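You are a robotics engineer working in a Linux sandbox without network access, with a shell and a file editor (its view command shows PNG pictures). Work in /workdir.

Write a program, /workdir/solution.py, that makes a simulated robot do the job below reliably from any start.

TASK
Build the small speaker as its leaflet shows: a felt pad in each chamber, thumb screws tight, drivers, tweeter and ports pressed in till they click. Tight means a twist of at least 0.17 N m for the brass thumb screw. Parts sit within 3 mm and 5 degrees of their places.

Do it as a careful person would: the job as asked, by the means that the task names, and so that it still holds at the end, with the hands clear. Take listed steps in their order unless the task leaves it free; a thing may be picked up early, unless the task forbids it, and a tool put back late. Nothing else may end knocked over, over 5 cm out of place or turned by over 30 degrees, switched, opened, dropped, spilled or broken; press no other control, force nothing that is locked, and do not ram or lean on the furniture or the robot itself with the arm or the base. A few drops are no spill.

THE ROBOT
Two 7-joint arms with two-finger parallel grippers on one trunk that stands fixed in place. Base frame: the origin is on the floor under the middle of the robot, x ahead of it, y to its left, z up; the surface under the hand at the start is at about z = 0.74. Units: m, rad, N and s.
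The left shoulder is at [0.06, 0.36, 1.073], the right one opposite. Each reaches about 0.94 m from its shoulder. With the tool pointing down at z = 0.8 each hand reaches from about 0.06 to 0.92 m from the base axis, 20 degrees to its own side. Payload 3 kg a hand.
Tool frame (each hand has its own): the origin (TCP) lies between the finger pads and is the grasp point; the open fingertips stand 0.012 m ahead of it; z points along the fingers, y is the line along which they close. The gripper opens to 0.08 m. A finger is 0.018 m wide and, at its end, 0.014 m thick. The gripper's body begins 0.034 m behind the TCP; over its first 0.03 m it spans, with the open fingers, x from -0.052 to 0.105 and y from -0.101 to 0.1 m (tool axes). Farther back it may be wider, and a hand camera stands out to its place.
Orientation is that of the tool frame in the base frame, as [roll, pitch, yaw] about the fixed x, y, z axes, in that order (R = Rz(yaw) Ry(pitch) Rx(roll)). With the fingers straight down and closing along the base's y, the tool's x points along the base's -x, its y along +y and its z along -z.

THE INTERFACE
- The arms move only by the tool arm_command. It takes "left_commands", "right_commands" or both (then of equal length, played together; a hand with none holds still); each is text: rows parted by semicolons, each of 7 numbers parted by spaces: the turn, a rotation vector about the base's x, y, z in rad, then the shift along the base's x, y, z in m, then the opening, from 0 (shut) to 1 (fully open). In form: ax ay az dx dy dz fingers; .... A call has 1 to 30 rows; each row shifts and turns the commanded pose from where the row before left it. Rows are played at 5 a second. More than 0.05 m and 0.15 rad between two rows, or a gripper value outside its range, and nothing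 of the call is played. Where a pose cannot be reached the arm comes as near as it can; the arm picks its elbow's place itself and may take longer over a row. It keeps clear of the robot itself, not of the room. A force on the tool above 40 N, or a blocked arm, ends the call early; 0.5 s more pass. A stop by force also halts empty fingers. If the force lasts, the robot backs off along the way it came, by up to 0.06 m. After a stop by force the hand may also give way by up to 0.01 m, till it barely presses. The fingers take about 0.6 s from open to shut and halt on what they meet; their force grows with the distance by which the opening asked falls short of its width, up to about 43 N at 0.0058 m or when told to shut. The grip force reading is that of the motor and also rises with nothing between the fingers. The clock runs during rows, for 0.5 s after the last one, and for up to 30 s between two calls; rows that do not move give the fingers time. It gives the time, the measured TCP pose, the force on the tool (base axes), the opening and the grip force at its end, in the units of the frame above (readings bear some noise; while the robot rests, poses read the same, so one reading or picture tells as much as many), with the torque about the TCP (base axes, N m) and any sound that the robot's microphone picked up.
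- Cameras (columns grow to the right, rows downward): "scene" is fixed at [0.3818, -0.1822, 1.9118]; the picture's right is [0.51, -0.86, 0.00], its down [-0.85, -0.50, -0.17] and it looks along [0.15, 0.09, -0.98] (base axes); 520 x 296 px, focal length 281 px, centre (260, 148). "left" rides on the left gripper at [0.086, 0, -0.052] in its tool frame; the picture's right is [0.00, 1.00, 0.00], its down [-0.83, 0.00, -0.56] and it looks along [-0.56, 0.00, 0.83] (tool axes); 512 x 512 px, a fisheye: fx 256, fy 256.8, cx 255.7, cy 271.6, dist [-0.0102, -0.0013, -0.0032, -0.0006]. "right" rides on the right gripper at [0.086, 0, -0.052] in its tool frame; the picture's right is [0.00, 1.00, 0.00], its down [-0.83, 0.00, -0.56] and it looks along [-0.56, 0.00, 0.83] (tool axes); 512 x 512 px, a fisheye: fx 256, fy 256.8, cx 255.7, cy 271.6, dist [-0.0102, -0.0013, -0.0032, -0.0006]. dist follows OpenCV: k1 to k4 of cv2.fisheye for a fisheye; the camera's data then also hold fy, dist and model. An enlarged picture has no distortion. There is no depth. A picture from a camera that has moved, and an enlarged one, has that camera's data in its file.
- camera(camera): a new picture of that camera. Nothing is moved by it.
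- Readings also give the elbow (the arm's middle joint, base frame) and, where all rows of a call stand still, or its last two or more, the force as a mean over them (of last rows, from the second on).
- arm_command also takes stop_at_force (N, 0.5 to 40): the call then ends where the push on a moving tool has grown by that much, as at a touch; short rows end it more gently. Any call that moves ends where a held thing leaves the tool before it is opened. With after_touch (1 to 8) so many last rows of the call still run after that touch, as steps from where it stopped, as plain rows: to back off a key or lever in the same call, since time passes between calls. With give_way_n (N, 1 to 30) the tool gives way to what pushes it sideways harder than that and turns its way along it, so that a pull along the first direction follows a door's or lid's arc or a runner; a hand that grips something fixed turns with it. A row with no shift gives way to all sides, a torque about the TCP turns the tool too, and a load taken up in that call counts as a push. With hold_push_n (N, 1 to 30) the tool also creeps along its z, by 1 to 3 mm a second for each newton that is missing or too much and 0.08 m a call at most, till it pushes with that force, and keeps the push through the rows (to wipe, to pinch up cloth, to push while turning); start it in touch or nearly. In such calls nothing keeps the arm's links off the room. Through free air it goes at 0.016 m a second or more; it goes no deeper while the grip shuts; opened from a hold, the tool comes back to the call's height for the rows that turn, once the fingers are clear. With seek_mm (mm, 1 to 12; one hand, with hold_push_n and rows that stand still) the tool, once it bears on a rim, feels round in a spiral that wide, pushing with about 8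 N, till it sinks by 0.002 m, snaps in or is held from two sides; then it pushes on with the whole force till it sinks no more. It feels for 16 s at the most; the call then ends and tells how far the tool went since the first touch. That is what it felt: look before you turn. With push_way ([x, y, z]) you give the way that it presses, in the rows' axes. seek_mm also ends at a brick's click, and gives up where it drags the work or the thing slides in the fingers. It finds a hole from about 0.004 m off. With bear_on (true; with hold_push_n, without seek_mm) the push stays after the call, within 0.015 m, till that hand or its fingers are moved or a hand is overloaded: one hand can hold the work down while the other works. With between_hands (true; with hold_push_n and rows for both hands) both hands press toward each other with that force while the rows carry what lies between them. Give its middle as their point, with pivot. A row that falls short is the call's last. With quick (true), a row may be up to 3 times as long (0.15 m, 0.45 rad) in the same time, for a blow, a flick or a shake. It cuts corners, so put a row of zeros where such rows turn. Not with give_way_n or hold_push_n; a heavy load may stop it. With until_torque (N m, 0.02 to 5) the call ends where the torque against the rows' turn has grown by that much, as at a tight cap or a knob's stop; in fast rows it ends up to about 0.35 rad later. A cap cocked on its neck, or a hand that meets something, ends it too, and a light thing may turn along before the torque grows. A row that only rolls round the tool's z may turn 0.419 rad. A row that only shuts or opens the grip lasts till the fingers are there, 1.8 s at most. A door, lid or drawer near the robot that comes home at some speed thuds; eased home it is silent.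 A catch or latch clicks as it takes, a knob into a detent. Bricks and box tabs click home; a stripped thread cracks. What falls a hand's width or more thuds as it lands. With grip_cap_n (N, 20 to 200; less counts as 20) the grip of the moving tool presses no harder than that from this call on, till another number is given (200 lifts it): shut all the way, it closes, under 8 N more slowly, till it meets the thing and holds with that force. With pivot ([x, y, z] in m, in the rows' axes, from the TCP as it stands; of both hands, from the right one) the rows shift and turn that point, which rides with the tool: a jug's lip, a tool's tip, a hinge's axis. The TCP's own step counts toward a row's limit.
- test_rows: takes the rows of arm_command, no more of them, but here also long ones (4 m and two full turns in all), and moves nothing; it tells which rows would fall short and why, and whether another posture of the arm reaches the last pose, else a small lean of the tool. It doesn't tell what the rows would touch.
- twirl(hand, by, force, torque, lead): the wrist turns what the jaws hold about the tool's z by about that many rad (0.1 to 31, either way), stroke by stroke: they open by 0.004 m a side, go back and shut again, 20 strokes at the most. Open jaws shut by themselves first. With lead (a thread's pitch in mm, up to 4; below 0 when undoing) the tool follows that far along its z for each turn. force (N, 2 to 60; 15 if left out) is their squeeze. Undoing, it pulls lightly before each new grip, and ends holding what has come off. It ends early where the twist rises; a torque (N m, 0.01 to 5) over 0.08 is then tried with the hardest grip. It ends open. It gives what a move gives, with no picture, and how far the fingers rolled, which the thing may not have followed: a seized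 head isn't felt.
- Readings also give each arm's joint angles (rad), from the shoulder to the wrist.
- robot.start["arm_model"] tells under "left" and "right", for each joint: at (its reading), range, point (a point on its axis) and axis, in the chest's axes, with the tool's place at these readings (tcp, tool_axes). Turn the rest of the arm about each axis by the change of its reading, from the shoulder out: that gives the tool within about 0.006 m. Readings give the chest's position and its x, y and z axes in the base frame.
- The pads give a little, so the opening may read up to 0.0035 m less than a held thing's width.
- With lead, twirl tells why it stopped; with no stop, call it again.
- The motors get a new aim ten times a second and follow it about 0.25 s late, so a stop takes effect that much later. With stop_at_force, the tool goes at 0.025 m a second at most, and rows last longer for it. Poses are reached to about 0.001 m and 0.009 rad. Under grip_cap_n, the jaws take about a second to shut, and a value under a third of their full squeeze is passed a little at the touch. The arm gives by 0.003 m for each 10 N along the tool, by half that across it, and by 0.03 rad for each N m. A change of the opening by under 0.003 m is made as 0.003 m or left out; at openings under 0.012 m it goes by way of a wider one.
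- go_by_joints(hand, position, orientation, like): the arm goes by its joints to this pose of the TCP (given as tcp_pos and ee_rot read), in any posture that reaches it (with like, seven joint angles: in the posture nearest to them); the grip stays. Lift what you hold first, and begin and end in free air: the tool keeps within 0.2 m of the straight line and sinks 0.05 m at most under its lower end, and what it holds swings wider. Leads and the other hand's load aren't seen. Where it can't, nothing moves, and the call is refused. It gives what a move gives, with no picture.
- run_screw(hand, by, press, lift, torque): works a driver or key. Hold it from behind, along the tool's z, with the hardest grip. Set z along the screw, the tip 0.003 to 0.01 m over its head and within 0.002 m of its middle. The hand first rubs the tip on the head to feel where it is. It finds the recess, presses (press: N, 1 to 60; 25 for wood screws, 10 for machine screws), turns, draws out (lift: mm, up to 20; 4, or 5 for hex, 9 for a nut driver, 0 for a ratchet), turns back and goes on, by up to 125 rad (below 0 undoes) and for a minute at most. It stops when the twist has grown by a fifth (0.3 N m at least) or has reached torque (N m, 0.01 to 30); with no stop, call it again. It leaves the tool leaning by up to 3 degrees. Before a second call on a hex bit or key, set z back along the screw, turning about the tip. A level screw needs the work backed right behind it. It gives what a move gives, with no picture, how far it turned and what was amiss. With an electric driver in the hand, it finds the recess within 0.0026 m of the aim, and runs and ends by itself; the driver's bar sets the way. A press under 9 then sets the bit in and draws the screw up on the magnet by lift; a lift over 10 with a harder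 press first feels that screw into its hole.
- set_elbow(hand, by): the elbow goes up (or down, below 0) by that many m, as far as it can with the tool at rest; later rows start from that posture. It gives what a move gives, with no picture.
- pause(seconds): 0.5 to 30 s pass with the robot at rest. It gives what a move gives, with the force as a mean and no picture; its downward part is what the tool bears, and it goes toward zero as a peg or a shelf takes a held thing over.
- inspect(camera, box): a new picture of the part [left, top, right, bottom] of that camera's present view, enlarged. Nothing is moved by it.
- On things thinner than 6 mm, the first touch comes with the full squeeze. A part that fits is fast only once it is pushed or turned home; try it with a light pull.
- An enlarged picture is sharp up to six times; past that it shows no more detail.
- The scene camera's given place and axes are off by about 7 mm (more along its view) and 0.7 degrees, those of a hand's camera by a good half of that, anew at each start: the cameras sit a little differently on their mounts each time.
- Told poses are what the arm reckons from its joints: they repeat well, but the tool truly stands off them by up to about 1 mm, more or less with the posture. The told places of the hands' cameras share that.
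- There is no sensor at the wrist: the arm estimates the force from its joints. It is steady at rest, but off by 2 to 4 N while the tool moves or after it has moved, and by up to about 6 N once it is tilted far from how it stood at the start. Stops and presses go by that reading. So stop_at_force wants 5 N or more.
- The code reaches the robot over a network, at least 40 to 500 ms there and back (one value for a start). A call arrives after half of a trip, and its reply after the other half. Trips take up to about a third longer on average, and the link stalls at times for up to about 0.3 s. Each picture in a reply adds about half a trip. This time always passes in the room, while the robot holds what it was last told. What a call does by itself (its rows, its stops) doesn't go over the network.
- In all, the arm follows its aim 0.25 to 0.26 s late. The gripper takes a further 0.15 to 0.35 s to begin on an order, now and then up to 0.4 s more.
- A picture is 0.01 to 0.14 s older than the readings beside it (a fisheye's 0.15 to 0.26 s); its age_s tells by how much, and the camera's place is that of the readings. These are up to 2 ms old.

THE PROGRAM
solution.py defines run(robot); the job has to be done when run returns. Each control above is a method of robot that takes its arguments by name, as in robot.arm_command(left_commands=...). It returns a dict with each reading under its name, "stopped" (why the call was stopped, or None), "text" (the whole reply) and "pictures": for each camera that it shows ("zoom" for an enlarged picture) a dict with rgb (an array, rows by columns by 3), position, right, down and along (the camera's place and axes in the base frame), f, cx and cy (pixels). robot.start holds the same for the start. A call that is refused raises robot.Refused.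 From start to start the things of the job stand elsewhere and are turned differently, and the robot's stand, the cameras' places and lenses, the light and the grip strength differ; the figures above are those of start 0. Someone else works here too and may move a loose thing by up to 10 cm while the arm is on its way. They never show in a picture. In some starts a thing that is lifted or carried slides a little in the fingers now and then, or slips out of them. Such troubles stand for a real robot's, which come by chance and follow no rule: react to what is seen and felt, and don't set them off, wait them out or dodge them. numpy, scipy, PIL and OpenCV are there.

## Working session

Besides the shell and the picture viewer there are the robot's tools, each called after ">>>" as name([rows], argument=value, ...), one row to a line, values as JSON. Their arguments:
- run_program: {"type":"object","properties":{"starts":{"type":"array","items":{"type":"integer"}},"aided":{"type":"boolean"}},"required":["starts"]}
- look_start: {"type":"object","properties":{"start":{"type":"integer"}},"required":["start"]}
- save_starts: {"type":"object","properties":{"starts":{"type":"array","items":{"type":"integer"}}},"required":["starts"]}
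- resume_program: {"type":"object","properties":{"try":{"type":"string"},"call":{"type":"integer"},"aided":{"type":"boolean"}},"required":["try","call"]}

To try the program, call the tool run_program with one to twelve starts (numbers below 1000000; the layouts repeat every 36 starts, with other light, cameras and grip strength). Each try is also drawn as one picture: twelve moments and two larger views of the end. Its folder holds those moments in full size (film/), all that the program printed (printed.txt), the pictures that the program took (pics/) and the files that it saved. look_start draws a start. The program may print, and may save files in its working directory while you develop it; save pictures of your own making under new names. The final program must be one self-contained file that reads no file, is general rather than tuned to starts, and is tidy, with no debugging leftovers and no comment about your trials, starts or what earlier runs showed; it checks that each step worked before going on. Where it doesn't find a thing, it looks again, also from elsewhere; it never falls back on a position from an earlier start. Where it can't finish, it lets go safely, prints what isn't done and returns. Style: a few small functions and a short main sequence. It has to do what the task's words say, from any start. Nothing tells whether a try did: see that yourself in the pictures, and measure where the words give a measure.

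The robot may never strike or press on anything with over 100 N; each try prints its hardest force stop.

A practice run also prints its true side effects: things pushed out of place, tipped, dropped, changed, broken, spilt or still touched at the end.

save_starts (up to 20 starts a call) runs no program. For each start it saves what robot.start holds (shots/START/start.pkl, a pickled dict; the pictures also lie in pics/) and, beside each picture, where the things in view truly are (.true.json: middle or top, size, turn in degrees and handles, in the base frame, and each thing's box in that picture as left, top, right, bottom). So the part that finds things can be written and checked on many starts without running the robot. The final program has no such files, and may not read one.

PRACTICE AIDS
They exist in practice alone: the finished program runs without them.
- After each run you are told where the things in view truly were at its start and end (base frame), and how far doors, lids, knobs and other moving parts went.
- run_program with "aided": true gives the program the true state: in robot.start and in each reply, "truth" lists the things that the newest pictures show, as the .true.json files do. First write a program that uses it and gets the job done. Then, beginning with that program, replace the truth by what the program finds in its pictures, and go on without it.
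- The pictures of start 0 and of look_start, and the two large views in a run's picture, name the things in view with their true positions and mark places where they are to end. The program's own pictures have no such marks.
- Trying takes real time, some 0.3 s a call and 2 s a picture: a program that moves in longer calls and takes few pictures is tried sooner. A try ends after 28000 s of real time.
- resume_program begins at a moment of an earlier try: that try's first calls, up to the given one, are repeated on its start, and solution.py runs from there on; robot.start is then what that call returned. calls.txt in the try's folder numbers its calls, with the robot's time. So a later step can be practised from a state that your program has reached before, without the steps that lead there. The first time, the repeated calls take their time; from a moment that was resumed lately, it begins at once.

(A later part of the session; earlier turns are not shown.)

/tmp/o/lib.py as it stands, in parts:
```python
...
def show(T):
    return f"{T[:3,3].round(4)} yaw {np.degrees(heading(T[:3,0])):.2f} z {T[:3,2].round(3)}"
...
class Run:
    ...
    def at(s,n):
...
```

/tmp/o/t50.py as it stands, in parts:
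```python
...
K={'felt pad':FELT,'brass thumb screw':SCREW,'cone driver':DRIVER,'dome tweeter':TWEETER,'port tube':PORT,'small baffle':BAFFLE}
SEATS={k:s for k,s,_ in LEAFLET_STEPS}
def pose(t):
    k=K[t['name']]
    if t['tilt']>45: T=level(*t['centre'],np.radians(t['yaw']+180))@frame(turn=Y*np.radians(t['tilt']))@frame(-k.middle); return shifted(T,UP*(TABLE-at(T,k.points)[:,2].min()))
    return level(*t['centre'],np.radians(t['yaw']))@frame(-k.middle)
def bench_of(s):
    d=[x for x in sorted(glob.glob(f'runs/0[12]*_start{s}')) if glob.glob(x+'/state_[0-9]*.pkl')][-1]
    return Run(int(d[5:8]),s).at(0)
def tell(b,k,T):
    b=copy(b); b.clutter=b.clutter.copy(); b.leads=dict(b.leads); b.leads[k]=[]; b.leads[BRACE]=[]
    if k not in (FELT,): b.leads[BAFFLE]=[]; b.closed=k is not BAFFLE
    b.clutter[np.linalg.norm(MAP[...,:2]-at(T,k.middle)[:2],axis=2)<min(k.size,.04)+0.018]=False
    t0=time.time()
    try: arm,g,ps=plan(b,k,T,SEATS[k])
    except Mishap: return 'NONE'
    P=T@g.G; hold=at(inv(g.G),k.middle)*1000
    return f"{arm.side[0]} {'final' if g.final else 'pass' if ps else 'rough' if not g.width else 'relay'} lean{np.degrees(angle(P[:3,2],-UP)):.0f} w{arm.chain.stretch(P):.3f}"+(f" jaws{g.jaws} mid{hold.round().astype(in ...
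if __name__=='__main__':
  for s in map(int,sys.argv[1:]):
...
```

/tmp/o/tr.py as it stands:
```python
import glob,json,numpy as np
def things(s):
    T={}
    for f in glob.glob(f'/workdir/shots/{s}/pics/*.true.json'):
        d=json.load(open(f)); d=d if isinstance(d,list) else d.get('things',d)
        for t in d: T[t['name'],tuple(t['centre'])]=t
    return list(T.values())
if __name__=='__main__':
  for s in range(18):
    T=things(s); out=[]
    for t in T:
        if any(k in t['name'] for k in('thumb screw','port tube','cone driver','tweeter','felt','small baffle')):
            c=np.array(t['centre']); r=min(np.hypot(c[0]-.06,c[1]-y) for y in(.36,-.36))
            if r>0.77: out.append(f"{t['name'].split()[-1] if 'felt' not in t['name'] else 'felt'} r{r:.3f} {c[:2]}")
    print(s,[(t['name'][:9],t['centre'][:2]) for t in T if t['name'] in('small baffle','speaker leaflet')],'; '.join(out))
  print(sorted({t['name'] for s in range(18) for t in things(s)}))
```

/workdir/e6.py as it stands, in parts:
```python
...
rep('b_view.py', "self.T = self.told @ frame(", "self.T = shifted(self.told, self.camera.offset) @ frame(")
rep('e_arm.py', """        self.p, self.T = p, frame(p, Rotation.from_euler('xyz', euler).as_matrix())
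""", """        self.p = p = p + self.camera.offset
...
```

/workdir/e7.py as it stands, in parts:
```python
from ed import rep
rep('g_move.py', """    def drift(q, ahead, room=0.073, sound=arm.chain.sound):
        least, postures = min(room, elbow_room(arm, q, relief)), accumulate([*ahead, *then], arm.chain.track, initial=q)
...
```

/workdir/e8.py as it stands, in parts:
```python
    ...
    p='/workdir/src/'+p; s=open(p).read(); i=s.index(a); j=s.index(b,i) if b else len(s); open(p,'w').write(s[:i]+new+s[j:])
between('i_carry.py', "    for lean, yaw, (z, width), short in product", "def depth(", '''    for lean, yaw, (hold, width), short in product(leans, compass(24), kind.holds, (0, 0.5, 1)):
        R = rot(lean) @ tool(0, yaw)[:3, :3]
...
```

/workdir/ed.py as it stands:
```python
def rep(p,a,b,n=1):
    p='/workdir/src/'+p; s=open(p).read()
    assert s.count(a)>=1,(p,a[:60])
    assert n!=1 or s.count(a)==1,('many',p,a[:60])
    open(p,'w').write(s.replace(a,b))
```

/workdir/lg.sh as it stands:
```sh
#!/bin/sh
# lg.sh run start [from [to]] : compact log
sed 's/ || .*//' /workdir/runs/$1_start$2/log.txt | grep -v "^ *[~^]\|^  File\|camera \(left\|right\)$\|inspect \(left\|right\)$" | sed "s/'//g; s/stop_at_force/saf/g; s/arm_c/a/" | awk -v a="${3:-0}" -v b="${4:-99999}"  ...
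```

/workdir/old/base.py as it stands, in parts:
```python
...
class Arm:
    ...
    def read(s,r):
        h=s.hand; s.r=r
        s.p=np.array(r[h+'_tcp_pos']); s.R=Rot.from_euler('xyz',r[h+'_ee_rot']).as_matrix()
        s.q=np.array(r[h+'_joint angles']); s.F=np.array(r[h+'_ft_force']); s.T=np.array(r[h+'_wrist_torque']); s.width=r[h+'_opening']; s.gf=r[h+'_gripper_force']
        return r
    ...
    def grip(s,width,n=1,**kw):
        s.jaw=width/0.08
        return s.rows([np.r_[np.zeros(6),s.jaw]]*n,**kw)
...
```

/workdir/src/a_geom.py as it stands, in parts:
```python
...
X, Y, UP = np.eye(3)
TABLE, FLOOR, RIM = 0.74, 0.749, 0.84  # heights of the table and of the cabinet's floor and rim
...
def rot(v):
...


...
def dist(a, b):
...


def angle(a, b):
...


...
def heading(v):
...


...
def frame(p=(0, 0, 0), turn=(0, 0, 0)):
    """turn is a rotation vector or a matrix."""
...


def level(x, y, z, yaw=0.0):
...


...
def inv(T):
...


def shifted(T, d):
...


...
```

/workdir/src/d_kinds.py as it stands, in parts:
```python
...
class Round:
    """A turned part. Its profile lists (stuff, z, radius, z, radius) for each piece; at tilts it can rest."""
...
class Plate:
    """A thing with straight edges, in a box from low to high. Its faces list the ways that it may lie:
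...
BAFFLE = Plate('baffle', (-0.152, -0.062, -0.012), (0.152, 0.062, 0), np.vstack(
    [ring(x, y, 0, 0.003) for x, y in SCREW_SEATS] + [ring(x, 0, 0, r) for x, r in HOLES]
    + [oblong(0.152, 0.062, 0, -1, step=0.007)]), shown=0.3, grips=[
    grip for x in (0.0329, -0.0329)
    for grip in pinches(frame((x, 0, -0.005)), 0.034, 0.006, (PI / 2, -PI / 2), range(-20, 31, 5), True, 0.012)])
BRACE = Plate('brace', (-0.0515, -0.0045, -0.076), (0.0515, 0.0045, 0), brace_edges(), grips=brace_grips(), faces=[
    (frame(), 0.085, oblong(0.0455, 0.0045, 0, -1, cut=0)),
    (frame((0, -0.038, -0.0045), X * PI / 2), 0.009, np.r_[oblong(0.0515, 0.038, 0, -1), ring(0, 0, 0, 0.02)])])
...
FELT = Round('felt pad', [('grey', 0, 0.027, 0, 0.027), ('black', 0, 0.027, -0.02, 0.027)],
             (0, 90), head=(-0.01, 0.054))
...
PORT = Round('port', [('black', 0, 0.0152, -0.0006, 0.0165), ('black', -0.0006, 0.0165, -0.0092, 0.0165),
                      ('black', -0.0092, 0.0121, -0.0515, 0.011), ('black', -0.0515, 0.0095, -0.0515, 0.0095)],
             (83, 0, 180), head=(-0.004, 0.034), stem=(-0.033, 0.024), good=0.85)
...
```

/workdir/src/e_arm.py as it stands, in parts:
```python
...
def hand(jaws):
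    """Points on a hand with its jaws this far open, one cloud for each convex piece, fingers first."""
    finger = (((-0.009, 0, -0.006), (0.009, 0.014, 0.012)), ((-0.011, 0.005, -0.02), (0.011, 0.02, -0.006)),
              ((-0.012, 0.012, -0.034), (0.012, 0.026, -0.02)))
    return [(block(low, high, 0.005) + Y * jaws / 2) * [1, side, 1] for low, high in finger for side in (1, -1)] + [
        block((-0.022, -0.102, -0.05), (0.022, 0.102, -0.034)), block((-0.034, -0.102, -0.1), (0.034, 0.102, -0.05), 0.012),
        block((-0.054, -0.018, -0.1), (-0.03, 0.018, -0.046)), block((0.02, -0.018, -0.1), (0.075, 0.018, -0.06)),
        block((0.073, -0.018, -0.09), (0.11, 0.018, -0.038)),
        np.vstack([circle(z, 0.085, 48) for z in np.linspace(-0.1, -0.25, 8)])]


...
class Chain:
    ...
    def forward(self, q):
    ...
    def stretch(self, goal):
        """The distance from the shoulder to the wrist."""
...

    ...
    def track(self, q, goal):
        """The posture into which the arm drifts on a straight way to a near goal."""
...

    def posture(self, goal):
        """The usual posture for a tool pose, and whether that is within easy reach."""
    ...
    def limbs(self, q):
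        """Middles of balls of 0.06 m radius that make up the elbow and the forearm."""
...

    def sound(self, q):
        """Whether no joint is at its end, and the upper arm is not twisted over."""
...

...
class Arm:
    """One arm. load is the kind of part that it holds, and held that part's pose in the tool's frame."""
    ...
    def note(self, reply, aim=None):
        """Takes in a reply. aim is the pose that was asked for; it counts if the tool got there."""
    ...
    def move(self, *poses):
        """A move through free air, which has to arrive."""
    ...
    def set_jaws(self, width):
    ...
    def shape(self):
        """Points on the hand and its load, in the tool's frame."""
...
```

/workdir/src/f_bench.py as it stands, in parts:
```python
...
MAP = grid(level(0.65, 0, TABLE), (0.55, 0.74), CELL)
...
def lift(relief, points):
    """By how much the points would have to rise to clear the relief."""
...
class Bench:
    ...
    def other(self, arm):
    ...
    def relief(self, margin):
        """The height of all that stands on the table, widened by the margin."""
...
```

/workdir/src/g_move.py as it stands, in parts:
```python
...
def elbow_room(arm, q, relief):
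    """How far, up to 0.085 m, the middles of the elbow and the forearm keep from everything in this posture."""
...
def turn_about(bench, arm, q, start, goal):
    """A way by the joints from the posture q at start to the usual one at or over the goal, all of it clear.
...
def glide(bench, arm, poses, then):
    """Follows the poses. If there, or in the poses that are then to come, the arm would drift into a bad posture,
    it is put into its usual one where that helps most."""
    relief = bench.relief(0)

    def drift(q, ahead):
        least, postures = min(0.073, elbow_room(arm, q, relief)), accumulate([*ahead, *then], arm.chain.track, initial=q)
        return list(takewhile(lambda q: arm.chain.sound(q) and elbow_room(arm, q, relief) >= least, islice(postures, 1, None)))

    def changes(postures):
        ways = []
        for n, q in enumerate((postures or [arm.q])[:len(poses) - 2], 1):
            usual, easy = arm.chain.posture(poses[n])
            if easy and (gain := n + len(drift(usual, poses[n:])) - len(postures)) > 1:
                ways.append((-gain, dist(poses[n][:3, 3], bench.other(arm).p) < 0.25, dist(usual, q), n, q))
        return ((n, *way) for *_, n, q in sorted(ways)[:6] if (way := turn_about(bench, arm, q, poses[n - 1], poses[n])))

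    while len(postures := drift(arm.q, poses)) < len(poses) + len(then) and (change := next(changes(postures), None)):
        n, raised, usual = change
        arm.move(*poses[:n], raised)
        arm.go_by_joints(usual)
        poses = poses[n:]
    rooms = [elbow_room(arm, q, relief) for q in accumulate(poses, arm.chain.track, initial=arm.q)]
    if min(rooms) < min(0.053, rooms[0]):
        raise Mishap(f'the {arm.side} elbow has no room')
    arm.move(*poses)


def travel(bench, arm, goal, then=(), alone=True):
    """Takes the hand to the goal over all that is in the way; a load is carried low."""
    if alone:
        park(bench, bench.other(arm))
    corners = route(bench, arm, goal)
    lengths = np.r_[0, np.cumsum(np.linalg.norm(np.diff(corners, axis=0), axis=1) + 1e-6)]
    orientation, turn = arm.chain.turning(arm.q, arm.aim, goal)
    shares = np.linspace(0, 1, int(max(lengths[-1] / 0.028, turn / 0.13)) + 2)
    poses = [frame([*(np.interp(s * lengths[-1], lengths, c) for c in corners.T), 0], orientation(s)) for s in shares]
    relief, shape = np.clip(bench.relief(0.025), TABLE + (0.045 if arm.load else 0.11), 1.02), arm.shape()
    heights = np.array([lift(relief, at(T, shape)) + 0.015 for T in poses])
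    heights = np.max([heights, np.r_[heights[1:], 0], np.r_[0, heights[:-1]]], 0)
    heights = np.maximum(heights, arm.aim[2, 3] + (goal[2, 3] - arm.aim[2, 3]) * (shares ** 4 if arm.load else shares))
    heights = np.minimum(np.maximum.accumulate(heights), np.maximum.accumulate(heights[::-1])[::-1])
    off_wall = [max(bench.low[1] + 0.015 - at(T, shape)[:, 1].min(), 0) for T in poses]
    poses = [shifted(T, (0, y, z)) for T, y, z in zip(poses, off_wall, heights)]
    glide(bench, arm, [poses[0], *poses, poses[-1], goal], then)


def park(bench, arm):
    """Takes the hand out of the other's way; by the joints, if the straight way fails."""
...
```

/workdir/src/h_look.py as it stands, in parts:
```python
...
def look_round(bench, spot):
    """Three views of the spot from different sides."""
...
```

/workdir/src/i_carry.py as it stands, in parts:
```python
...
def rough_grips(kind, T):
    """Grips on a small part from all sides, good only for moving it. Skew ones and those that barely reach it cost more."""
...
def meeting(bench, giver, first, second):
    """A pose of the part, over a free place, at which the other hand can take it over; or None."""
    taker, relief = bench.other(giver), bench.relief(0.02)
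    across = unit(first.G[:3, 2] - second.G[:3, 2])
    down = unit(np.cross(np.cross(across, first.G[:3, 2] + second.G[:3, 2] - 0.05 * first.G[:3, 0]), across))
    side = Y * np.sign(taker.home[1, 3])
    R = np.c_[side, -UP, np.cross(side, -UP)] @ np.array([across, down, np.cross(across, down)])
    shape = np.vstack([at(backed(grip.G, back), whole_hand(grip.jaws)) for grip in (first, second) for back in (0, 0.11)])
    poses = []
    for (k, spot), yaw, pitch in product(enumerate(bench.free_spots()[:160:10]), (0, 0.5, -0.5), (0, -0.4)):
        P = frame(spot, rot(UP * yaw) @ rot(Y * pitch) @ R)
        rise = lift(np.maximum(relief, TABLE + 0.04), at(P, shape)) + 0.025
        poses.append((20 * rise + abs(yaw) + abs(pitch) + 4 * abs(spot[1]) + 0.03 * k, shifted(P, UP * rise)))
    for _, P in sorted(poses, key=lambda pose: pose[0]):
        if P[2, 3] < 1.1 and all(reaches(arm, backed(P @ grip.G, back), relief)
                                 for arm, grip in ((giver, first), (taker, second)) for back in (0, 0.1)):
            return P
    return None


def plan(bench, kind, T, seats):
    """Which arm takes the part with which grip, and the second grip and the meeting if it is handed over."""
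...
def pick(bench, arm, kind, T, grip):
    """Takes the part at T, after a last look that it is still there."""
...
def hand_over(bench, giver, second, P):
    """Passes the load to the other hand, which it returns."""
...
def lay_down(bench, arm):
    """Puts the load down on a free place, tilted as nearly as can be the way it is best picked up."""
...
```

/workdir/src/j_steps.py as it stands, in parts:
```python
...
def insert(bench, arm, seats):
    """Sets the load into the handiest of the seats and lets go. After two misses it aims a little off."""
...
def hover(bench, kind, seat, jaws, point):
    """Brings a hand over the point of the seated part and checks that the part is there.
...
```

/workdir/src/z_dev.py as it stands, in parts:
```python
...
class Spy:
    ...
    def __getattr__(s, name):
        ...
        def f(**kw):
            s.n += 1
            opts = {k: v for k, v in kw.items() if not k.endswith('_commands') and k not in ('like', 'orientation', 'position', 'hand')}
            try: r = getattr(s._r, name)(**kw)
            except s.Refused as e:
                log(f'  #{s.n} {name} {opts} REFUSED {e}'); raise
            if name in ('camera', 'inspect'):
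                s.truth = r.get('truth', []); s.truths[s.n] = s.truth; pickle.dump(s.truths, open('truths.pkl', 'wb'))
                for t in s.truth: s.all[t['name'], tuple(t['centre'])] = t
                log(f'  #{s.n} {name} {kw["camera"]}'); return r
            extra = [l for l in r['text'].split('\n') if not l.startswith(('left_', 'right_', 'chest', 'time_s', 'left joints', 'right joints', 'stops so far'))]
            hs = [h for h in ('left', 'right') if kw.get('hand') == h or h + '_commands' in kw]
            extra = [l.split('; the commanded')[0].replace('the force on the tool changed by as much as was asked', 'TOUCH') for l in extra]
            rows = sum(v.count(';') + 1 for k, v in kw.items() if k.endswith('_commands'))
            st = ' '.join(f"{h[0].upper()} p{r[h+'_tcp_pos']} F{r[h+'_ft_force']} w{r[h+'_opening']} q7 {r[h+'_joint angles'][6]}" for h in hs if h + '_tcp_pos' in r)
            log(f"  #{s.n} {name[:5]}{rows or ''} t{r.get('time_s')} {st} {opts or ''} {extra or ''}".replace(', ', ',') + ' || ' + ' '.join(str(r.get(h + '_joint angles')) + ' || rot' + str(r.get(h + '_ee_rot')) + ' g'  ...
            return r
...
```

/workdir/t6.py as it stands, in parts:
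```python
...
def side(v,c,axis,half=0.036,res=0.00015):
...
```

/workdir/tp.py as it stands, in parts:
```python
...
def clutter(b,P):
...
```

```bash
cd /workdir && cat > t77.py <<'EOF'
from t50 import *
b=bench_of(12); k=PORT; T=pose(dict(name='port tube',centre=[0.938,-0.225,0.755],yaw=105,tilt=83)); print(show(T))
b.clutter[np.linalg.norm(MAP[...,:2]-at(T,k.middle)[:2],axis=2)<0.06]=False; b.leads={}
own=np.vstack([x for x in b.tall if x[:,1].max()<0.4]); print(own.min(0),own.max(0))
arm=b.arms[1]; R=b.relief(0.001); res=[]
for g in rough_grips(k,T):
    P=T@g.G; w=arm.chain.stretch(P)
    if w<0.725:
        ls=[lift(R,at(P,h)) for h in hand(g.jaws)]
        res.append((max(ls),w,np.degrees(angle(P[:3,2],-UP)),np.degrees(heading(P[:3,2])),np.degrees(heading(P[:3,0])),g.jaws,int(np.argmax(ls)),g.cost,P))
res.sort(key=lambda r:r[0])
for r in res[:10]: q,e=arm.chain.posture(r[-1]); print(np.round(r[:8],3),r[-1][:3,3].round(3),e,elbow_room(arm,q,R))
EOF
python3 t77.py; W=230 ./lg.sh 022 12 | grep -A12 "0.9156 -0.2364" | cut -c1-170
```

```text
[ 0.9446 -0.2497  0.7575] yaw -75.00 z [ 0.257 -0.959  0.122]
[ 0.8381 -0.1763  0.74  ] [1.0403 0.2487 1.02  ]
[ 0.009  0.707 52.    30.    53.52   0.067  1.    11.88 ] [ 0.926 -0.236  0.755] True 0.085
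[ 0.011  0.703 52.    30.    53.52   0.054 11.    13.76 ] [ 0.923 -0.241  0.755] True 0.085
[  0.012   0.723  42.     30.    -96.618   0.059   0.      8.911] [ 0.938 -0.217  0.762] False 0.045
[  0.015   0.722  42.     30.    -96.618   0.062   0.      5.684] [ 0.938 -0.224  0.759] False 0.045
[  0.016   0.72   42.     30.    -96.618   0.062  10.      6.089] [ 0.936 -0.227  0.76 ] False 0.08
[  0.016   0.725  42.     30.    -96.618   0.062   0.      4.082] [ 0.94  -0.221  0.758] False 0.035
[   0.017    0.714   34.      30.    -132.089    0.053    6.      13.253] [ 0.922 -0.241  0.756] True 0.085
[   0.018    0.724   27.      30.    -133.263    0.052    6.      13.178] [ 0.922 -0.241  0.757] False 0.085
[  0.019   0.718  42.     30.    -83.222   0.043   6.      3.136] [ 0.938 -0.253  0.763] False 0.085
[  0.019   0.718  42.     30.    -60.      0.043   6.      2.273] [ 0.938 -0.249  0.764] False 0.085
< locate 43s [ 0.9156 -0.2364  0.7578] yaw -136.1 tilt 83 [err [ 1.4 -2.9 -0.3] true tilt 83 yaw 105.0]
< plan 2s right final False w 0 lean 34 cam -115
  #793 a20 t3042.8 R p[0.8917,-0.2504,0.8103] F[0.7,0.2,-0.3] w0.0586 q7 -1.253  
  fit pick port merit 0.79 moved [-0.4 -6.8  0. ] turned [ 1.5  0.7 13.1] [err [-1.6 -4.4 -0.3] true tilt 83 yaw 105.0]
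  #795 a3 t3045.7 R p[0.906,-0.2535,0.7896] F[-0.3,0.5,1.6] w0.0586 q7 -1.499  
  #796 a10 t3048.7 R p[0.9158,-0.2428,0.7687] F[-0.9,0.6,0.7] w0.0586 q7 -1.471 {saf: 8} 
  #797 a2 t3050.9 R p[0.9164,-0.2436,0.7708] F[0.0,-0.7,4.4] w0.0109 q7 -1.473  
< grasp 0s held [0.0064 0.0046 0.0103] z [ 0.554  0.518 -0.652]
  #798 a2 t3052.3 R p[0.9157,-0.2425,0.7993] F[1.4,-1.1,-0.1] w0.0109 q7 -1.463  
> lay_down 
  #799 a2 t3055.3 R p[0.9158,-0.2431,0.8321] F[1.6,-1.2,1.2] w0.0109 q7 -1.445  
> change_posture right [-0.077  1.243  0.333  0.899  0.202  0.606 -1.445]
  #800 a2 t3056.8 R p[0.9158,-0.243,0.832] F[1.4,-1.1,1.5] w0.0109 q7 -1.447  
```

```bash
cd /workdir && sed -i "s/np.radians(t\['yaw'\]+180))@frame(turn/np.radians(t['yaw']+90))@frame(turn/" t50.py && cat > fake.py <<'EOF'
from t50 import *
import lib, types
G=lib.__dict__
class Fake:
    class Refused(Exception): pass
    def __init__(s,b):
        s.b=b; s.q={a.side:a.chain.posture(a.home)[0] for a in b.arms}; s.ch={a.side:a.chain for a in b.arms}; s.w=dict(left=.08,right=.08)
        s.aim={k:s.ch[k].forward(q)[0] for k,q in s.q.items()}; s.reset()
        for a in b.arms: a.robot=s; a.load=None; a.note(s.reply())
    def reset(s): s.room=1; s.hand=1; s.joints=0; s.rows=0; s.unsound=0
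    def reply(s):
        r=dict(stopped=None,text='snap torque asked for')
        for a in s.b.arms:
            k=a.side; T=s.ch[k].forward(s.q[k])[0]
            r.update({k+'_tcp_pos':T[:3,3],k+'_ee_rot':Rotation.from_matrix(T[:3,:3]).as_euler('xyz'),k+'_joint angles':s.q[k],k+'_opening':max(s.w[k],a.width if a.load else 0)})
        return r
    def watch(s,k):
        a=s.b.arms[k=='right']; s.room=min(s.room,s.ch[k].limbs(s.q[k])[:,1].min()-s.b.low[1]); s.unsound+=not s.ch[k].sound(s.q[k])
        s.hand=min(s.hand,at(s.ch[k].forward(s.q[k])[0],a.shape())[:,1].min()-s.b.low[1])
    def arm_command(s,left_commands=None,right_commands=None,**o):
        k='left' if left_commands else 'right'
        for row in (left_commands or right_commands).split(';'):
            v=np.array(row.split(),float); A=s.aim[k]; s.aim[k]=frame(A[:3,3]+v[3:6],rot(v[:3])@A[:3,:3]); s.w[k]=v[6]*.08
            c=s.ch[k]; s.q[k]=np.clip(c.track(s.q[k],s.aim[k]),c.low-[.12,.12,.12,.2,.12,.12,.4],c.high+[.12]*6+[.4] if 0 else c.high+np.array([.12]*6+[.4])); s.watch(k); s.rows+=1
        T=s.ch[k].forward(s.q[k])[0]
        if dist(T,s.aim[k])>0.003: s.aim[k]=T
        return s.reply()
    def go_by_joints(s,hand,like,**k):
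        s.q[hand]=np.array(like); s.aim[hand]=s.ch[hand].forward(s.q[hand])[0]; s.watch(hand); s.joints+=1; return s.reply()
    def twirl(s,**k): return s.reply()
def grasp(self,kind,T,grip):
    self.set_jaws(0); self.load,self.held,self.width=kind,inv(self.T)@T,grip.width or grip.jaws-.009; self.loose=min((grip.width or grip.jaws)+.01,.08)
class Blank:
    def without(s,*a): return s
Arm.grasp=grasp; Arm.zoom=lambda s,k,T:Blank(); Arm.look=lambda s:Blank(); Arm.check_load=lambda s,ground=0:True; G['sight']=lambda b,a:True
Round.fit=Plate.fit=lambda s,v,T,*a,**k:(T,1)
def job(b,F,k,T):
    b.leads={BRACE:[],BAFFLE:[],k:[]}; b.closed=k not in(FELT,BAFFLE); out=[]; F.reset(); seats=SEATS[k][:2]
    b.clutter[np.linalg.norm(MAP[...,:2]-at(T,k.middle)[:2],axis=2)<min(k.size,.04)+0.018]=False
    try:
        for _ in range(3):
            look_round(b,at(T,k.middle)); arm,g,ps=plan(b,k,T,seats); out.append(arm.side[0]+('F' if g.final else 'P' if ps else 'L')); pick(b,arm,k,T,g)
            if ps: out.append(f'y{ps[1][1,3]:.2f}z{ps[1][2,3]:.2f}'); arm=hand_over(b,arm,*ps)
            if ps or g.final:
                insert(b,arm,seats)
                if k is not FELT: hover(b,k,seats[0],0.03,0*X)
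                break
            lay_down(b,arm); T=arm.let_go_at
            if k is not FELT and isinstance(k,Round):
                T=level(*at(T,k.middle),heading(T[:3,2]))@frame(turn=Y*k.tilts[0])@frame(-k.middle); T=shifted(T,UP*(TABLE-at(T,k.points)[:,2].min()))
    except Mishap as e:
        out.append('!! '+str(e))
        for a in b.arms: a.load=None; a.jaws=.08
    bad=F.room<0.068 or F.hand<0.008 or F.unsound or '!!' in out[-1]
    return bad,f"{k.name[:6]} {' '.join(out)} j{F.joints}"+(f" ROOM {F.room:.3f} hand {F.hand:.3f} uns{F.unsound}" if bad else '')
if __name__=='__main__':
  for s in map(int,sys.argv[1:]):
    b=bench_of(s); F=Fake(b); t0=time.time()
    R=[job(b,F,K[t['name']],pose(t)) for t in sorted(things(s),key=lambda t:list(K).index(t['name']) if t['name'] in K else 9) if t['name'] in K]
    for a in b.arms: park(b,a)
    print(s,f'{time.time()-t0:.0f}s',' | '.join(r[1] for r in R if r[0] or 'P' in r[1] or 'L' in r[1] or not r[1].endswith('j0')),flush=True)
EOF
(timeout 570 python3 fake.py 14 4 9 1 > o1.txt 2>&1 & timeout 570 python3 fake.py 17 15 12 0 > o2.txt 2>&1; wait); cat o1.txt o2.txt
```

```text
14 84s thumb  rL rL lP y0.06z0.87 j8 | thumb  rP y0.08z0.87 j1 | thumb  rL lP y0.08z0.87 j2 | thumb  rL rP y0.08z0.87 j1 ROOM 0.065 hand 0.056 uns0 | driver rF j2 | port rP y-0.06z0.88 j1 | port rL rP y-0.06z0.87 j15 ROOM 0.106 hand -0.008 uns53
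4 60s thumb  rP y0.00z0.87 j2 | thumb  rP y0.00z0.87 j2 | thumb  lP y0.00z0.87 j2 | thumb  rL rP y0.00z0.87 j0 | driver rF j1 | port rP y-0.02z0.88 j1 | port rL rP y-0.02z0.88 j5
9 55s thumb  rP y-0.14z0.88 j3 | thumb  rL rP y-0.14z0.87 j6 | thumb  rP y-0.14z0.87 j6 | thumb  rP y-0.10z0.89 j5 | driver rF j1 | port rP y-0.10z0.89 j3 | port rP y-0.10z0.89 j6
1 50s thumb  rP y-0.12z0.87 j2 | thumb  rP y-0.20z0.87 j2 ROOM 0.065 hand 0.015 uns0 | thumb  rP y-0.10z0.88 j6 | thumb  rP y-0.12z0.88 j6 ROOM 0.064 hand 0.056 uns0 | driver lF j4 | driver rF j4 | tweete rF j1 | port rP y-0.12z0.89 j1 | port rP y-0.16z0.88 j4
17 72s thumb  rL lP y-0.02z0.87 j2 | thumb  rP y0.14z0.88 j0 | thumb  rP y0.12z0.88 j2 | thumb  rL rP y0.12z0.88 j7 | driver rF j2 | driver rF j1 | port rL rP y-0.08z0.88 j2 | port rP y0.04z0.88 j5
15 71s thumb  rP y0.04z0.87 j1 | thumb  rP y0.04z0.87 j6 | thumb  lL rP y0.04z0.87 j9 | thumb  rP y0.04z0.87 j2 | driver lF j3 | driver rF j2 | port rL rP y-0.02z0.88 j6 ROOM 0.049 hand 0.054 uns0 | port rP y0.02z0.88 j4
12 61s thumb  rP y0.14z0.87 j4 ROOM 0.080 hand 0.058 uns4 | thumb  rP y0.14z0.87 j2 | thumb  lL rP y0.08z0.87 j4 | thumb  rP y0.14z0.87 j4 ROOM 0.088 hand 0.058 uns5 | port rL rP y0.04z0.88 j8 ROOM 0.112 hand 0.058 uns10 | port rP y-0.04z0.88 j4 ROOM 0.084 hand 0.058 uns6 | baffle lF j2
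0 47s thumb  rP !! the right arm fell short j2 ROOM 0.203 hand 0.104 uns6 | thumb  rP y0.04z0.87 j2 ROOM 0.149 hand 0.104 uns2 | thumb  rP y-0.10z0.87 j5 | thumb  rP y0.00z0.87 j6 | driver rF j1 | driver rF j1 | port rP y0.00z0.88 j2 | port rP y0.00z0.87 j3 | baffle rF j1
```

```bash
cd /workdir && cat > fake2.py <<'EOF'
from fake import *
import traceback
s=int(sys.argv[1]); b=bench_of(s); F=Fake(b); LOGS=[]
og=G['glide']
def glide(bench,arm,poses,then):
    who=[f.name for f in traceback.extract_stack()[-5:-2]]; r0=(F.room,F.hand,F.unsound,F.joints); F.room=F.hand=1; q0=arm.q.round(2)
    try: og(bench,arm,poses,then)
    finally:
        g=poses[-1]; LOGS.append(f"{who} {arm.side} n{len(poses)} to {g[:3,3].round(3)} lean{np.degrees(angle(g[:3,2],-UP)):.0f}>{np.degrees(heading(g[:3,2])):.0f} cam{np.degrees(heading(g[:3,0])):.0f} room {F.room:.3f} hand {F.hand:.3f} uns {F.unsound-r0[2]} j{F.joints-r0[3]} {q0}->{arm.q.round(2)}")
        F.room=min(F.room,r0[0]); F.hand=min(F.hand,r0[1])
G['glide']=glide
for t in sorted(things(s),key=lambda t:list(K).index(t['name']) if t['name'] in K else 9):
    if t['name'] in K:
        LOGS.clear(); bad,txt=job(b,F,K[t['name']],pose(t))
        if bad and sys.argv[2] in txt: print(txt); print('\n'.join(l for l in LOGS if ' left ' not in l)); break
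EOF
(python3 fake2.py 14 port > o1.txt 2>&1; python3 fake2.py 0 thumb >> o1.txt 2>&1) & (python3 fake2.py 15 port > o2.txt 2>&1; python3 fake2.py 12 thumb >> o2.txt 2>&1); wait; cat o1.txt o2.txt | sed "s/'//g; s/  */ /g; s/<module>, //; s/job, //"
```

```text
port rL rP y-0.06z0.87 j15 ROOM 0.106 hand -0.008 uns53
[look_round, look_from] right n22 to [ 0.811 -0.349 0.938] lean0>0 cam180 room 0.115 hand 0.056 uns 0 j1 [-0.73 -0.91 0.28 2.19 0.23 1.84 -0.5 ]->[-0.13 0.79 0.21 1.24 -0.17 1.13 0.09]
[look_round, look_from] right n7 to [ 0.841 -0.279 0.938] lean0>0 cam180 room 0.120 hand 0.107 uns 0 j0 [-0.13 0.79 0.21 1.24 -0.17 1.13 0.09]->[-0.01 0.97 0.21 0.92 -0.18 1.26 0.17]
[look_round, look_from] right n28 to [ 0.841 -0.379 0.938] lean0>0 cam180 room 0.116 hand 0.077 uns 0 j0 [-0.01 0.97 0.21 0.92 -0.18 1.26 0.17]->[-0.13 0.94 0.19 0.97 -0.16 1.24 0.04]
[pick] right n32 to [ 0.774 -0.382 0.801] lean45>38 cam9 room 0.106 hand -0.008 uns 0 j1 [-0.13 0.94 0.19 0.97 -0.16 1.24 0.04]->[-0.15 0.79 0.11 1.71 1.51 0.42 1.4 ]
[lay_down] right n55 to [ 0.44 -0.2 0.789] lean40>0 cam0 room 0.121 hand 0.014 uns 23 j1 [-0.1 0.87 0.1 1.6 1.46 0.4 1.49]->[ 2.38 1.6 -1.02 2.67 2.44 0.72 -3.65]
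[look_round, look_from] right n34 to [ 0.451 -0.201 0.938] lean0>0 cam180 room 0.115 hand 0.101 uns 19 j9 [ 2.39 1.66 -0.95 2.64 2.49 0.73 -3.65]->[ 0.39 -0.15 -0. 2.63 -0. 0.66 0.39]
[look_round, look_from] right n9 to [ 0.561 -0.131 0.938] lean0>0 cam180 room 0.155 hand 0.255 uns 0 j0 [ 0.39 -0.15 -0. 2.63 -0. 0.66 0.39]->[ 0.41 0.19 0.02 2.2 -0. 0.76 0.43]
[look_round, look_from] right n10 to [ 0.561 -0.271 0.938] lean0>0 cam180 room 0.160 hand 0.185 uns 0 j0 [ 0.41 0.19 0.02 2.2 -0. 0.76 0.43]->[ 0.26 0.08 -0.09 2.35 0.01 0.71 0.17]
[pick] right n30 to [ 0.465 -0.201 0.807] lean8>-0 cam-0 room 0.160 hand 0.184 uns 0 j0 [ 0.26 0.08 -0.09 2.35 0.01 0.71 0.17]->[ 0.28 0.25 0.02 2.66 -0.45 0.11 -2.38]
[hand_over] right n22 to [ 0.44 -0.083 0.847] lean38>90 cam-90 room 0.137 hand 0.253 uns 0 j1 [ 0.31 0.33 -0.02 2.62 -0.5 0.07 -2.34]->[-0.5 0.4 1.07 2.54 1.24 0.23 -2.29]
[hand_over, park] right n22 to [ 0.32 -0.4 1.3 ] lean0>0 cam180 room 0.136 hand 0.056 uns 0 j0 [-0.77 -0.03 1.15 2.65 1.27 0.66 -2.29]->[-0.98 -0.98 0.38 2.18 0.33 1.89 -0.65]
thumb rP !! the right arm fell short j2 ROOM 0.203 hand 0.104 uns6
[look_round, look_from] right n25 to [ 0.456 -0.128 0.938] lean0>0 cam180 room 0.204 hand 0.104 uns 0 j0 [-0.26 -0.85 0.05 2.2 0.04 1.79 -0.21]->[-0.08 -0.06 0.61 2.52 0.06 0.68 0.49]
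[look_round, look_from] right n9 to [ 0.566 -0.058 0.938] lean0>0 cam180 room 0.233 hand 0.376 uns 0 j0 [-0.08 -0.06 0.61 2.52 0.06 0.68 0.49]->[-0.02 0.34 0.58 2.05 -0.25 0.82 0.71]
[look_round, look_from] right n10 to [ 0.566 -0.198 0.938] lean0>0 cam180 room 0.203 hand 0.306 uns 0 j0 [-0.02 0.34 0.58 2.05 -0.25 0.82 0.71]->[-0.24 0.16 0.55 2.27 -0.12 0.74 0.4 ]
[pick] right n15 to [ 0.453 -0.124 0.807] lean15>25 cam115 room 0.203 hand 0.306 uns 6 j0 [-0.24 0.16 0.55 2.27 -0.12 0.74 0.4 ]->[ 0.51 0.32 -0.11 2.6 -0.82 -0.06 2.08]
port rL rP y-0.02z0.88 j6 ROOM 0.049 hand 0.054 uns0
[look_round, look_from] right n13 to [ 0.679 -0.154 0.938] lean0>0 cam180 room 0.237 hand 0.300 uns 0 j0 [ 0.84 0.62 -0.2 1.7 0.15 0.84 0.57]->[ 0.58 0.47 -0.29 1.79 0.16 0.9 0.22]
[look_round, look_from] right n15 to [ 0.789 -0.084 0.938] lean0>0 cam180 room 0.217 hand 0.300 uns 0 j0 [ 0.58 0.47 -0.29 1.79 0.16 0.9 0.22]->[ 0.5 0.94 -0.24 0.99 0.21 1.24 0.28]
[look_round, look_from] right n12 to [ 0.789 -0.224 0.938] lean0>0 cam180 room 0.220 hand 0.230 uns 0 j0 [ 0.5 0.94 -0.24 0.99 0.21 1.24 0.28]->[ 0.39 0.77 -0.29 1.3 0.22 1.1 0.08]
[pick] right n18 to [ 0.685 -0.142 0.808] lean12>60 cam-89 room 0.196 hand 0.230 uns 0 j0 [ 0.39 0.77 -0.29 1.3 0.22 1.1 0.08]->[ 0.21 0.67 0.12 1.88 0.16 0.45 -1.41]
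[lay_down] right n18 to [ 0.42 -0.16 0.78] lean10>-0 cam180 room 0.200 hand 0.276 uns 0 j0 [ 0.23 0.73 0.11 1.83 0.15 0.43 -1.4 ]->[ 0.87 0.34 -0.28 2.73 0.13 -0.06 0.48]
[look_round, look_from] right n6 to [ 0.385 -0.162 0.938] lean0>0 cam180 room 0.049 hand 0.292 uns 0 j0 [ 0.8 0.42 -0.21 2.71 0.12 -0.12 0.49]->[ 1.42 -0.44 -0.95 2.74 -0.53 0.74 0.93]
[look_round, look_from] right n9 to [ 0.495 -0.092 0.938] lean0>0 cam180 room 0.049 hand 0.292 uns 0 j2 [ 1.42 -0.44 -0.95 2.74 -0.53 0.74 0.93]->[ 0.42 0.09 0.13 2.34 -0.02 0.72 0.56]
[look_round, look_from] right n10 to [ 0.495 -0.232 0.938] lean0>0 cam180 room 0.156 hand 0.222 uns 0 j0 [ 0.42 0.09 0.13 2.34 -0.02 0.72 0.56]->[ 0.28 -0.07 0. 2.53 0. 0.67 0.29]
[pick] right n9 to [ 0.385 -0.163 0.807] lean7>6 cam-174 room 0.156 hand 0.222 uns 0 j0 [ 0.28 -0.07 0. 2.53 0. 0.67 0.29]->[ 0.39 0.17 0.03 2.8 -0.65 0.07 0.97]
[hand_over] right n21 to [ 0.42 -0.046 0.857] lean45>90 cam-90 room 0.173 hand 0.270 uns 0 j2 [ 0.46 0.26 -0.06 2.74 -0.78 0.03 1.08]->[-0.24 0.3 0.86 2.51 1.61 0.42 -2.54]
[hand_over, park] right n24 to [ 0.32 -0.4 1.3 ] lean0>0 cam180 room 0.149 hand 0.054 uns 0 j0 [-0.41 -0.04 0.81 2.68 1.45 0.74 -2.42]->[-0.79 -0.92 0.31 2.19 0.25 1.85 -0.53]
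thumb rP y0.14z0.87 j4 ROOM 0.080 hand 0.058 uns4
[look_round, look_from] right n14 to [ 0.549 -0.246 0.938] lean0>0 cam180 room 0.155 hand 0.058 uns 0 j0 [-0.26 -0.85 0.05 2.2 0.04 1.79 -0.21]->[-0.24 0.07 0.47 2.37 -0.05 0.71 0.26]
[look_round, look_from] right n9 to [ 0.659 -0.176 0.938] lean0>0 cam180 room 0.151 hand 0.212 uns 0 j0 [-0.24 0.07 0.47 2.37 -0.05 0.71 0.26]->[-0.11 0.42 0.45 1.9 -0.23 0.87 0.45]
[look_round, look_from] right n10 to [ 0.659 -0.316 0.938] lean0>0 cam180 room 0.117 hand 0.142 uns 0 j0 [-0.11 0.42 0.45 1.9 -0.23 0.87 0.45]->[-0.31 0.34 0.4 2.01 -0.18 0.83 0.19]
[pick] right n9 to [ 0.554 -0.253 0.804] lean0>10 cam-143 room 0.117 hand 0.142 uns 0 j0 [-0.31 0.34 0.4 2.01 -0.18 0.83 0.19]->[-0.26 0.43 0.43 2.35 -0.42 0.43 -0.13]
[hand_over] right n19 to [0.42 0.118 0.857] lean45>90 cam-90 room 0.107 hand 0.205 uns 0 j0 [-0.23 0.48 0.39 2.33 -0.47 0.4 -0.1 ]->[-0.16 0.84 0.92 2.34 -0.34 -0.19 -0.79]
[hand_over, park] right n33 to [ 0.32 -0.4 1.3 ] lean0>0 cam180 room 0.080 hand 0.058 uns 4 j4 [-0.59 0.77 1.16 2.55 -0.43 -0.09 -0.81]->[ 0.2 -0.87 -0.18 2.2 -0.14 1.8 0.05]
```

```bash
cd /workdir && cat > e9.py <<'EOF'
from ed import rep
def between(p, a, b, new):
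    p='/workdir/src/'+p; s=open(p).read(); i=s.index(a); j=s.index(b,i) if b else len(s); open(p,'w').write(s[:i]+new+s[j:])
rep('e_arm.py', "np.linspace(-0.1, -0.25, 8)", "np.linspace(-0.1, -0.3, 9)")
rep('i_carry.py', "for back in (0, 0.11)])", "for back in (0, 0.06)])")
between('g_move.py', "    def changes(postures):", "    rooms = [elbow_room", '''    def changes(postures):
        """Ways to go by the joints from before pose n to pose m, which is the same one or the last."""
        ways, usual = [], lru_cache(None)(lambda m: arm.chain.posture(poses[m]))
        ends = lru_cache(None)(lambda m: m + len(drift(usual(m)[0], poses[m:])) if usual(m)[1] else 0)
        for n, q in enumerate((postures or [arm.q])[:len(poses) - 1], 1):
            crowded = dist(poses[n][:3, 3], bench.other(arm).p) < 0.25
            ways += [(-ends(m), m > n, crowded, dist(usual(m)[0], q), n, m, q) for m in {n, len(poses) - 1} if ends(m) > len(postures) + 1]
        return ((n, m, *way) for *_, n, m, q in sorted(ways) if (way := turn_about(bench, arm, q, poses[n - 1], poses[m])))

    while len(postures := drift(arm.q, poses)) < len(poses) + len(then) and (change := next(changes(postures), None)):
        n, m, raised, usual = change
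        arm.move(*poses[:n], raised)
        arm.go_by_joints(usual)
        poses = poses[m:]
''')
rep('g_move.py', """    glide(bench, arm, [poses[0], *poses, poses[-1], goal], then)
""", """    leg = lambda T, to: [frame(p, T[:3, :3]) for p in np.linspace(T[:3, 3], to[:3, 3], int(dist(T, to) / 0.034) + 2)]
    glide(bench, arm, leg(arm.aim, poses[0])[1:-1] + poses + leg(goal, poses[-1])[-2::-1], then)
""")
EOF
python3 e9.py; (timeout 570 python3 fake.py 14 4 9 1 3 5 > o1.txt 2>&1 & timeout 570 python3 fake.py 17 15 12 0 6 7 > o2.txt 2>&1; wait); cat o1.txt o2.txt | sed 's/ y[-0-9.]*z[0-9.]*//g; s/thumb /scr/g'
```

```text
14 67s scr rL lP !! the left arm fell short j6 ROOM 0.128 hand 0.056 uns6 | scr rP j2 | scr rL rP j8 ROOM 0.023 hand 0.056 uns8 | scr rL rP j7 ROOM 0.022 hand 0.056 uns8 | driver rF j1 | port rP j1 | port rL rP j4
4 47s scr rP j2 | scr rP j2 | scr lP j2 | scr rL rP j0 | driver rF j1 | port rP j1 | port rL rP j5
9 39s scr rP j3 ROOM 0.083 hand 0.006 uns0 | scr rL rP j6 | scr rP j6 | scr rP j5 | driver rF j3 | port rP j3 | port rP j6
1 32s scr rP j2 | scr rP j2 ROOM 0.064 hand -0.021 uns0 | scr rP j6 | scr rP j6 ROOM 0.064 hand 0.050 uns0 | driver lF j4 | driver rF j4 | tweete rF j1 | port rP j1 | port rP j4
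3 62s scr lP j5 ROOM 0.084 hand 0.056 uns5 | scr rL rP j1 | scr rP j6 | scr rL lP j5 | port rP j1 | port rL rP j6
5 43s scr rL lP j3 | scr rP j1 | scr rP j4 | scr rP j5 | port rP j2 ROOM 0.094 hand -0.008 uns0 | port rP j3 ROOM 0.088 hand -0.008 uns0 | baffle lF j2
17 55s scr rL lP j2 | scr rP j0 | scr rP j2 | scr rL rP j6 | driver rF j2 | driver rF j1 | port rL rP j2 | port rP j5
15 55s scr rP j1 | scr rP j6 | scr lL rP j10 ROOM 0.109 hand 0.054 uns2 | scr rP j2 | driver lF j3 | driver rF j2 | port rL rP j6 | port rP j4
12 44s scr rP j3 ROOM 0.080 hand 0.058 uns4 | scr rP j2 | scr lL rP j4 | scr rP j4 ROOM 0.093 hand 0.058 uns3 | port rL rP j8 ROOM 0.138 hand 0.058 uns8 | port rP j5 | baffle lF j4
0 35s scr rP j7 | scr rP j4 | scr rP j6 | scr rP j5 | driver rF j1 ROOM 0.129 hand 0.104 uns21 | driver rF j1 | port rP j2 | port rP j3
6 47s felt p lF j2 | scr rL rP j4 | scr rP j5 | scr rP j4 | scr rP j2 ROOM 0.091 hand 0.004 uns0 | driver rF j2 ROOM 0.122 hand 0.054 uns3 | driver rF j3 ROOM 0.115 hand 0.054 uns3 | port rP j1 | port rP j5
7 43s felt p lF j2 | felt p lF j1 | scr rP j2 | scr rP j8 | scr rP j3 | driver rF j2 | port rL lP j10 ROOM 0.090 hand 0.054 uns10 | port rP j0
```

```bash
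cd /workdir && sed -i "s/print('\\\\n'.join(l for l in LOGS if ' left ' not in l))/print('\\\\n'.join(l for p,l in zip(LOGS[1:]+[''],LOGS) if BAD(l) or BAD(p)))/; s/^og=G/BAD=lambda l: l and (' uns 0' not in l or float(l.split('room ')[1][:5])<0.068 or float(l.split('hand ')[1][:6])<0.008)\nog=G/" fake2.py; (python3 fake2.py 14 "fell" > o1.txt 2>&1; python3 fake2.py 14 "0.02" >> o1.txt 2>&1; python3 fake2.py 0 driver >> o1.txt 2>&1) & (python3 fake2.py 1 "hand -0" > o2.txt 2>&1; python3 fake2.py 5 port >> o2.txt 2>&1; python3 fake2.py 7 port >> o2.txt 2>&1); wait; cat o1.txt o2.txt | sed "s/'//g; s/  */ /g; s/<module>, //; s/job, //"
```

```text
thumb rL lP !! the left arm fell short j6 ROOM 0.128 hand 0.056 uns6
[look_round, look_from] left n8 to [0.526 0.2 0.938] lean0>0 cam180 room 0.789 hand 0.656 uns 0 j0 [-0.37 -0.03 0.41 2.49 0.02 0.68 0.03]->[-0.23 0.04 0.56 2.4 -0.04 0.7 0.36]
[pick] left n25 to [0.428 0.288 0.807] lean15>-45 cam45 room 0.789 hand 0.656 uns 2 j0 [-0.23 0.04 0.56 2.4 -0.04 0.7 0.36]->[-0. 0.2 0.36 2.71 1.48 0.04 -3.48]
thumb rL rP y0.08z0.87 j8 ROOM 0.023 hand 0.056 uns8
[hand_over] left n22 to [0.42 0.123 0.916] lean45>-90 cam90 room 0.784 hand 0.666 uns 0 j0 [ 0.15 -0.86 -0.16 2.2 -0.12 1.8 0.02]->[ 0.87 -0.08 -0.45 2.68 1.38 0.68 -2.34]
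[hand_over, park] right n30 to [ 0.32 -0.4 1.3 ] lean0>0 cam180 room 0.023 hand 0.056 uns 6 j3 [-0.84 0.79 1.27 2.67 -0.35 -0.04 -0.99]->[ 0.17 -0.87 -0.16 2.2 -0.13 1.8 0.04]
driver rF j1 ROOM 0.129 hand 0.104 uns21
[insert, line_up] right n11 to [ 0.638 -0.068 0.903] lean0>13 cam118 room 0.232 hand 0.453 uns 0 j0 [-0.02 0.51 0.67 2.28 -0.64 0.54 1.1 ]->[ 0. 0.56 0.51 1.82 -0.35 0.86 1.77]
[hover, travel, park] right n21 to [ 0.32 -0.4 1.3 ] lean0>0 cam180 room 0.129 hand 0.104 uns 3 j1 [ 0.04 0.65 0.47 1.82 -0.41 0.77 1.81]->[ 0.23 -0.87 -0.19 2.2 -0.15 1.81 0.07]
thumb rP y-0.20z0.87 j2 ROOM 0.064 hand -0.021 uns0
[hand_over] left n30 to [ 0.48 -0.157 0.915] lean45>-90 cam90 room 0.522 hand 0.386 uns 0 j0 [ 0.4 -0.91 -0.27 2.19 -0.22 1.83 0.17]->[ 1.11 0.45 -0.28 1.99 1.54 0.58 -2. ]
[hand_over, park] right n22 to [ 0.32 -0.4 1.3 ] lean0>0 cam180 room 0.127 hand -0.003 uns 0 j0 [-0.52 0.07 0.4 2.55 1. 0.95 -2.47]->[-0.92 -0.96 0.36 2.18 0.31 1.87 -0.61]
port rP y-0.22z0.87 j2 ROOM 0.094 hand -0.008 uns0

port rL lP y-0.16z0.87 j10 ROOM 0.090 hand 0.054 uns10
[hand_over] right n20 to [ 0.42 -0.198 0.915] lean38>90 cam-90 room 0.090 hand 0.054 uns 0 j1 [ 0.18 -0.87 -0.17 2.2 -0.13 1.8 0.04]->[ 0.65 -0.17 -0.38 2.76 1.08 0.65 -2.23]
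[hand_over, park] left n28 to [0.32 0.4 1.3 ] lean0>0 cam180 room 0.634 hand 0.477 uns 2 j3 [-0.36 0.63 1.09 2.47 -0.17 -0.03 -0.88]->[ 0.07 -0.86 -0.11 2.2 -0.09 1.79 -0.02]
```

```bash
cd /workdir && grep -h "^!!" runs/02[12]_start*/log.txt | sed 's/^!! [a-z_]*: //; s/left\|right//; s/thumb screw\|felt pad\|driver\|tweeter\|port\|brace\|baffle/X/' | sort | uniq -c | sort -rn; grep -c "fell short" runs/02[12]_start*/log.txt | grep -v ":0"; grep -h "go_by" runs/022_start*/log.txt | wc -l; grep -h "change_posture" runs/022_start*/log.txt | wc -l
```

```text
     28 no hand gets to the X
     26 the grip on the X failed
     24 the X slipped out
     18 the X is no longer there
     14 the  arm has no room to turn
     12 no hand gets to a place to look from
     11 the X does not go into its seat
      4 the  arm refused: it found no way there; nothing moved
      4 the  arm fell short
      3 the X has shifted in the fingers
      1 no loose X was found
      1 no hand gets to a seat for the X
runs/021_start7/log.txt:1
runs/022_start14/log.txt:1
runs/022_start17/log.txt:1
runs/022_start4/log.txt:1
201
146
```

```bash
cd /workdir && grep -c "no room to turn\|found no way\|place to look" runs/02[12]_start*/log.txt | grep -v ":0"; for s in 4; do grep -B5 -A3 "fell short" runs/022_start$s/log.txt | cut -c1-330; done; grep -h -B2 -m1 "found no way" runs/02[12]_start*/log.txt | cut -c1-250 | head -12
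```

```text
runs/021_start0/log.txt:7
runs/021_start13/log.txt:4
runs/021_start6/log.txt:4
runs/021_start7/log.txt:5
runs/022_start1/log.txt:2
runs/022_start11/log.txt:3
runs/022_start14/log.txt:9
  fit check_load thumb screw merit 0.08 moved [-4.4  0.5  4.8] turned [ 0.  0. -0.] [err [-2.4  5.5  2.8] true tilt 43 yaw -116.0]
  fit check_load thumb screw merit 0.09 moved [-4.4  5.7 -4.8] turned [-8.9  0.  -0. ] [err [-2.4  3.5  1.6] true tilt 43 yaw -116.0]
< check_load 0s False held [-0.0278 -0.0019  0.0071] z [-1.     0.     0.003] [err [2.  0.7 2.3] true tilt 43 yaw -116.0]
  #414 arm_c26 t1410.7 L p[0.4206,0.0823,0.9143] F[-0.3,-2.8,1.3] w0.0422 q7 -2.585   || [1.449, -0.033, -0.916, 2.621, 1.456, 0.637, -2.585] || rot[2.892, 0.751, 1.208] g0.1 M[0.32, -0.06, 0.11]
  #415 arm_c3 t1411.7 L p[0.4212,0.0763,0.9079] F[0.0,-1.8,2.1] w0.0422 q7 -2.601  ['stopped in row 2 (left hand): the force on the tool passed its limit at 40 N (the readings are from after the stop)'] || [1.456, 0.01, -0.908, 2.606, 1.501, 0.651, -2.601] || rot[2.895, 0.744, 1.215] g0.0 M[0.37, -0.27, 0.06]
!! hand_over: the left arm fell short
  #335 arm_c30 t1055.8 R p[0.4634,-0.2118,0.8436] F[-0.2,-1.1,2.4] w0.0036 q7 -1.77   || [1.105, 0.264, -0.599, 2.466, 2.641, 0.044, -1.77] || rot[2.834, 0.412, 2.77] g23.7 M[0.16, -0.01, 0.13]
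  #336 arm_c17 t1059.8 R p[0.4492,0.0692,0.8224] F[-0.3,-0.4,3.1] w0.0036 q7 -2.824   || [1.026, 0.721, 0.079, 1.806, 2.096, -0.541, -2.824] || rot[-2.628, 0.021, -1.477] g24.2 M[0.06, 0.02, 0.16]
  #337 go_by_joints {} REFUSED it found no way there; nothing moved
--
  #379 go_by t1121.5 R p[0.4589,-0.2039,0.8305] F[-0.4,2.0,1.3] w0.0207 q7 1.398   || [0.801, 0.494, -0.721, 2.321, -1.993, -0.562, 1.398] || rot[3.103, 0.25, -2.269] g25.4 M[-0.33, -0.01, 0.04]
  #380 go_by t1122.2 R p[0.459,-0.2038,0.8305] F[-0.5,1.7,1.1] w0.0207 q7 1.398   || [0.801, 0.494, -0.721, 2.321, -1.993, -0.562, 1.398] || rot[3.105, 0.25, -2.267] g26.5 M[-0.29, -0.02, 0.03]
  #381 go_by_joints {} REFUSED it found no way there; nothing moved
```

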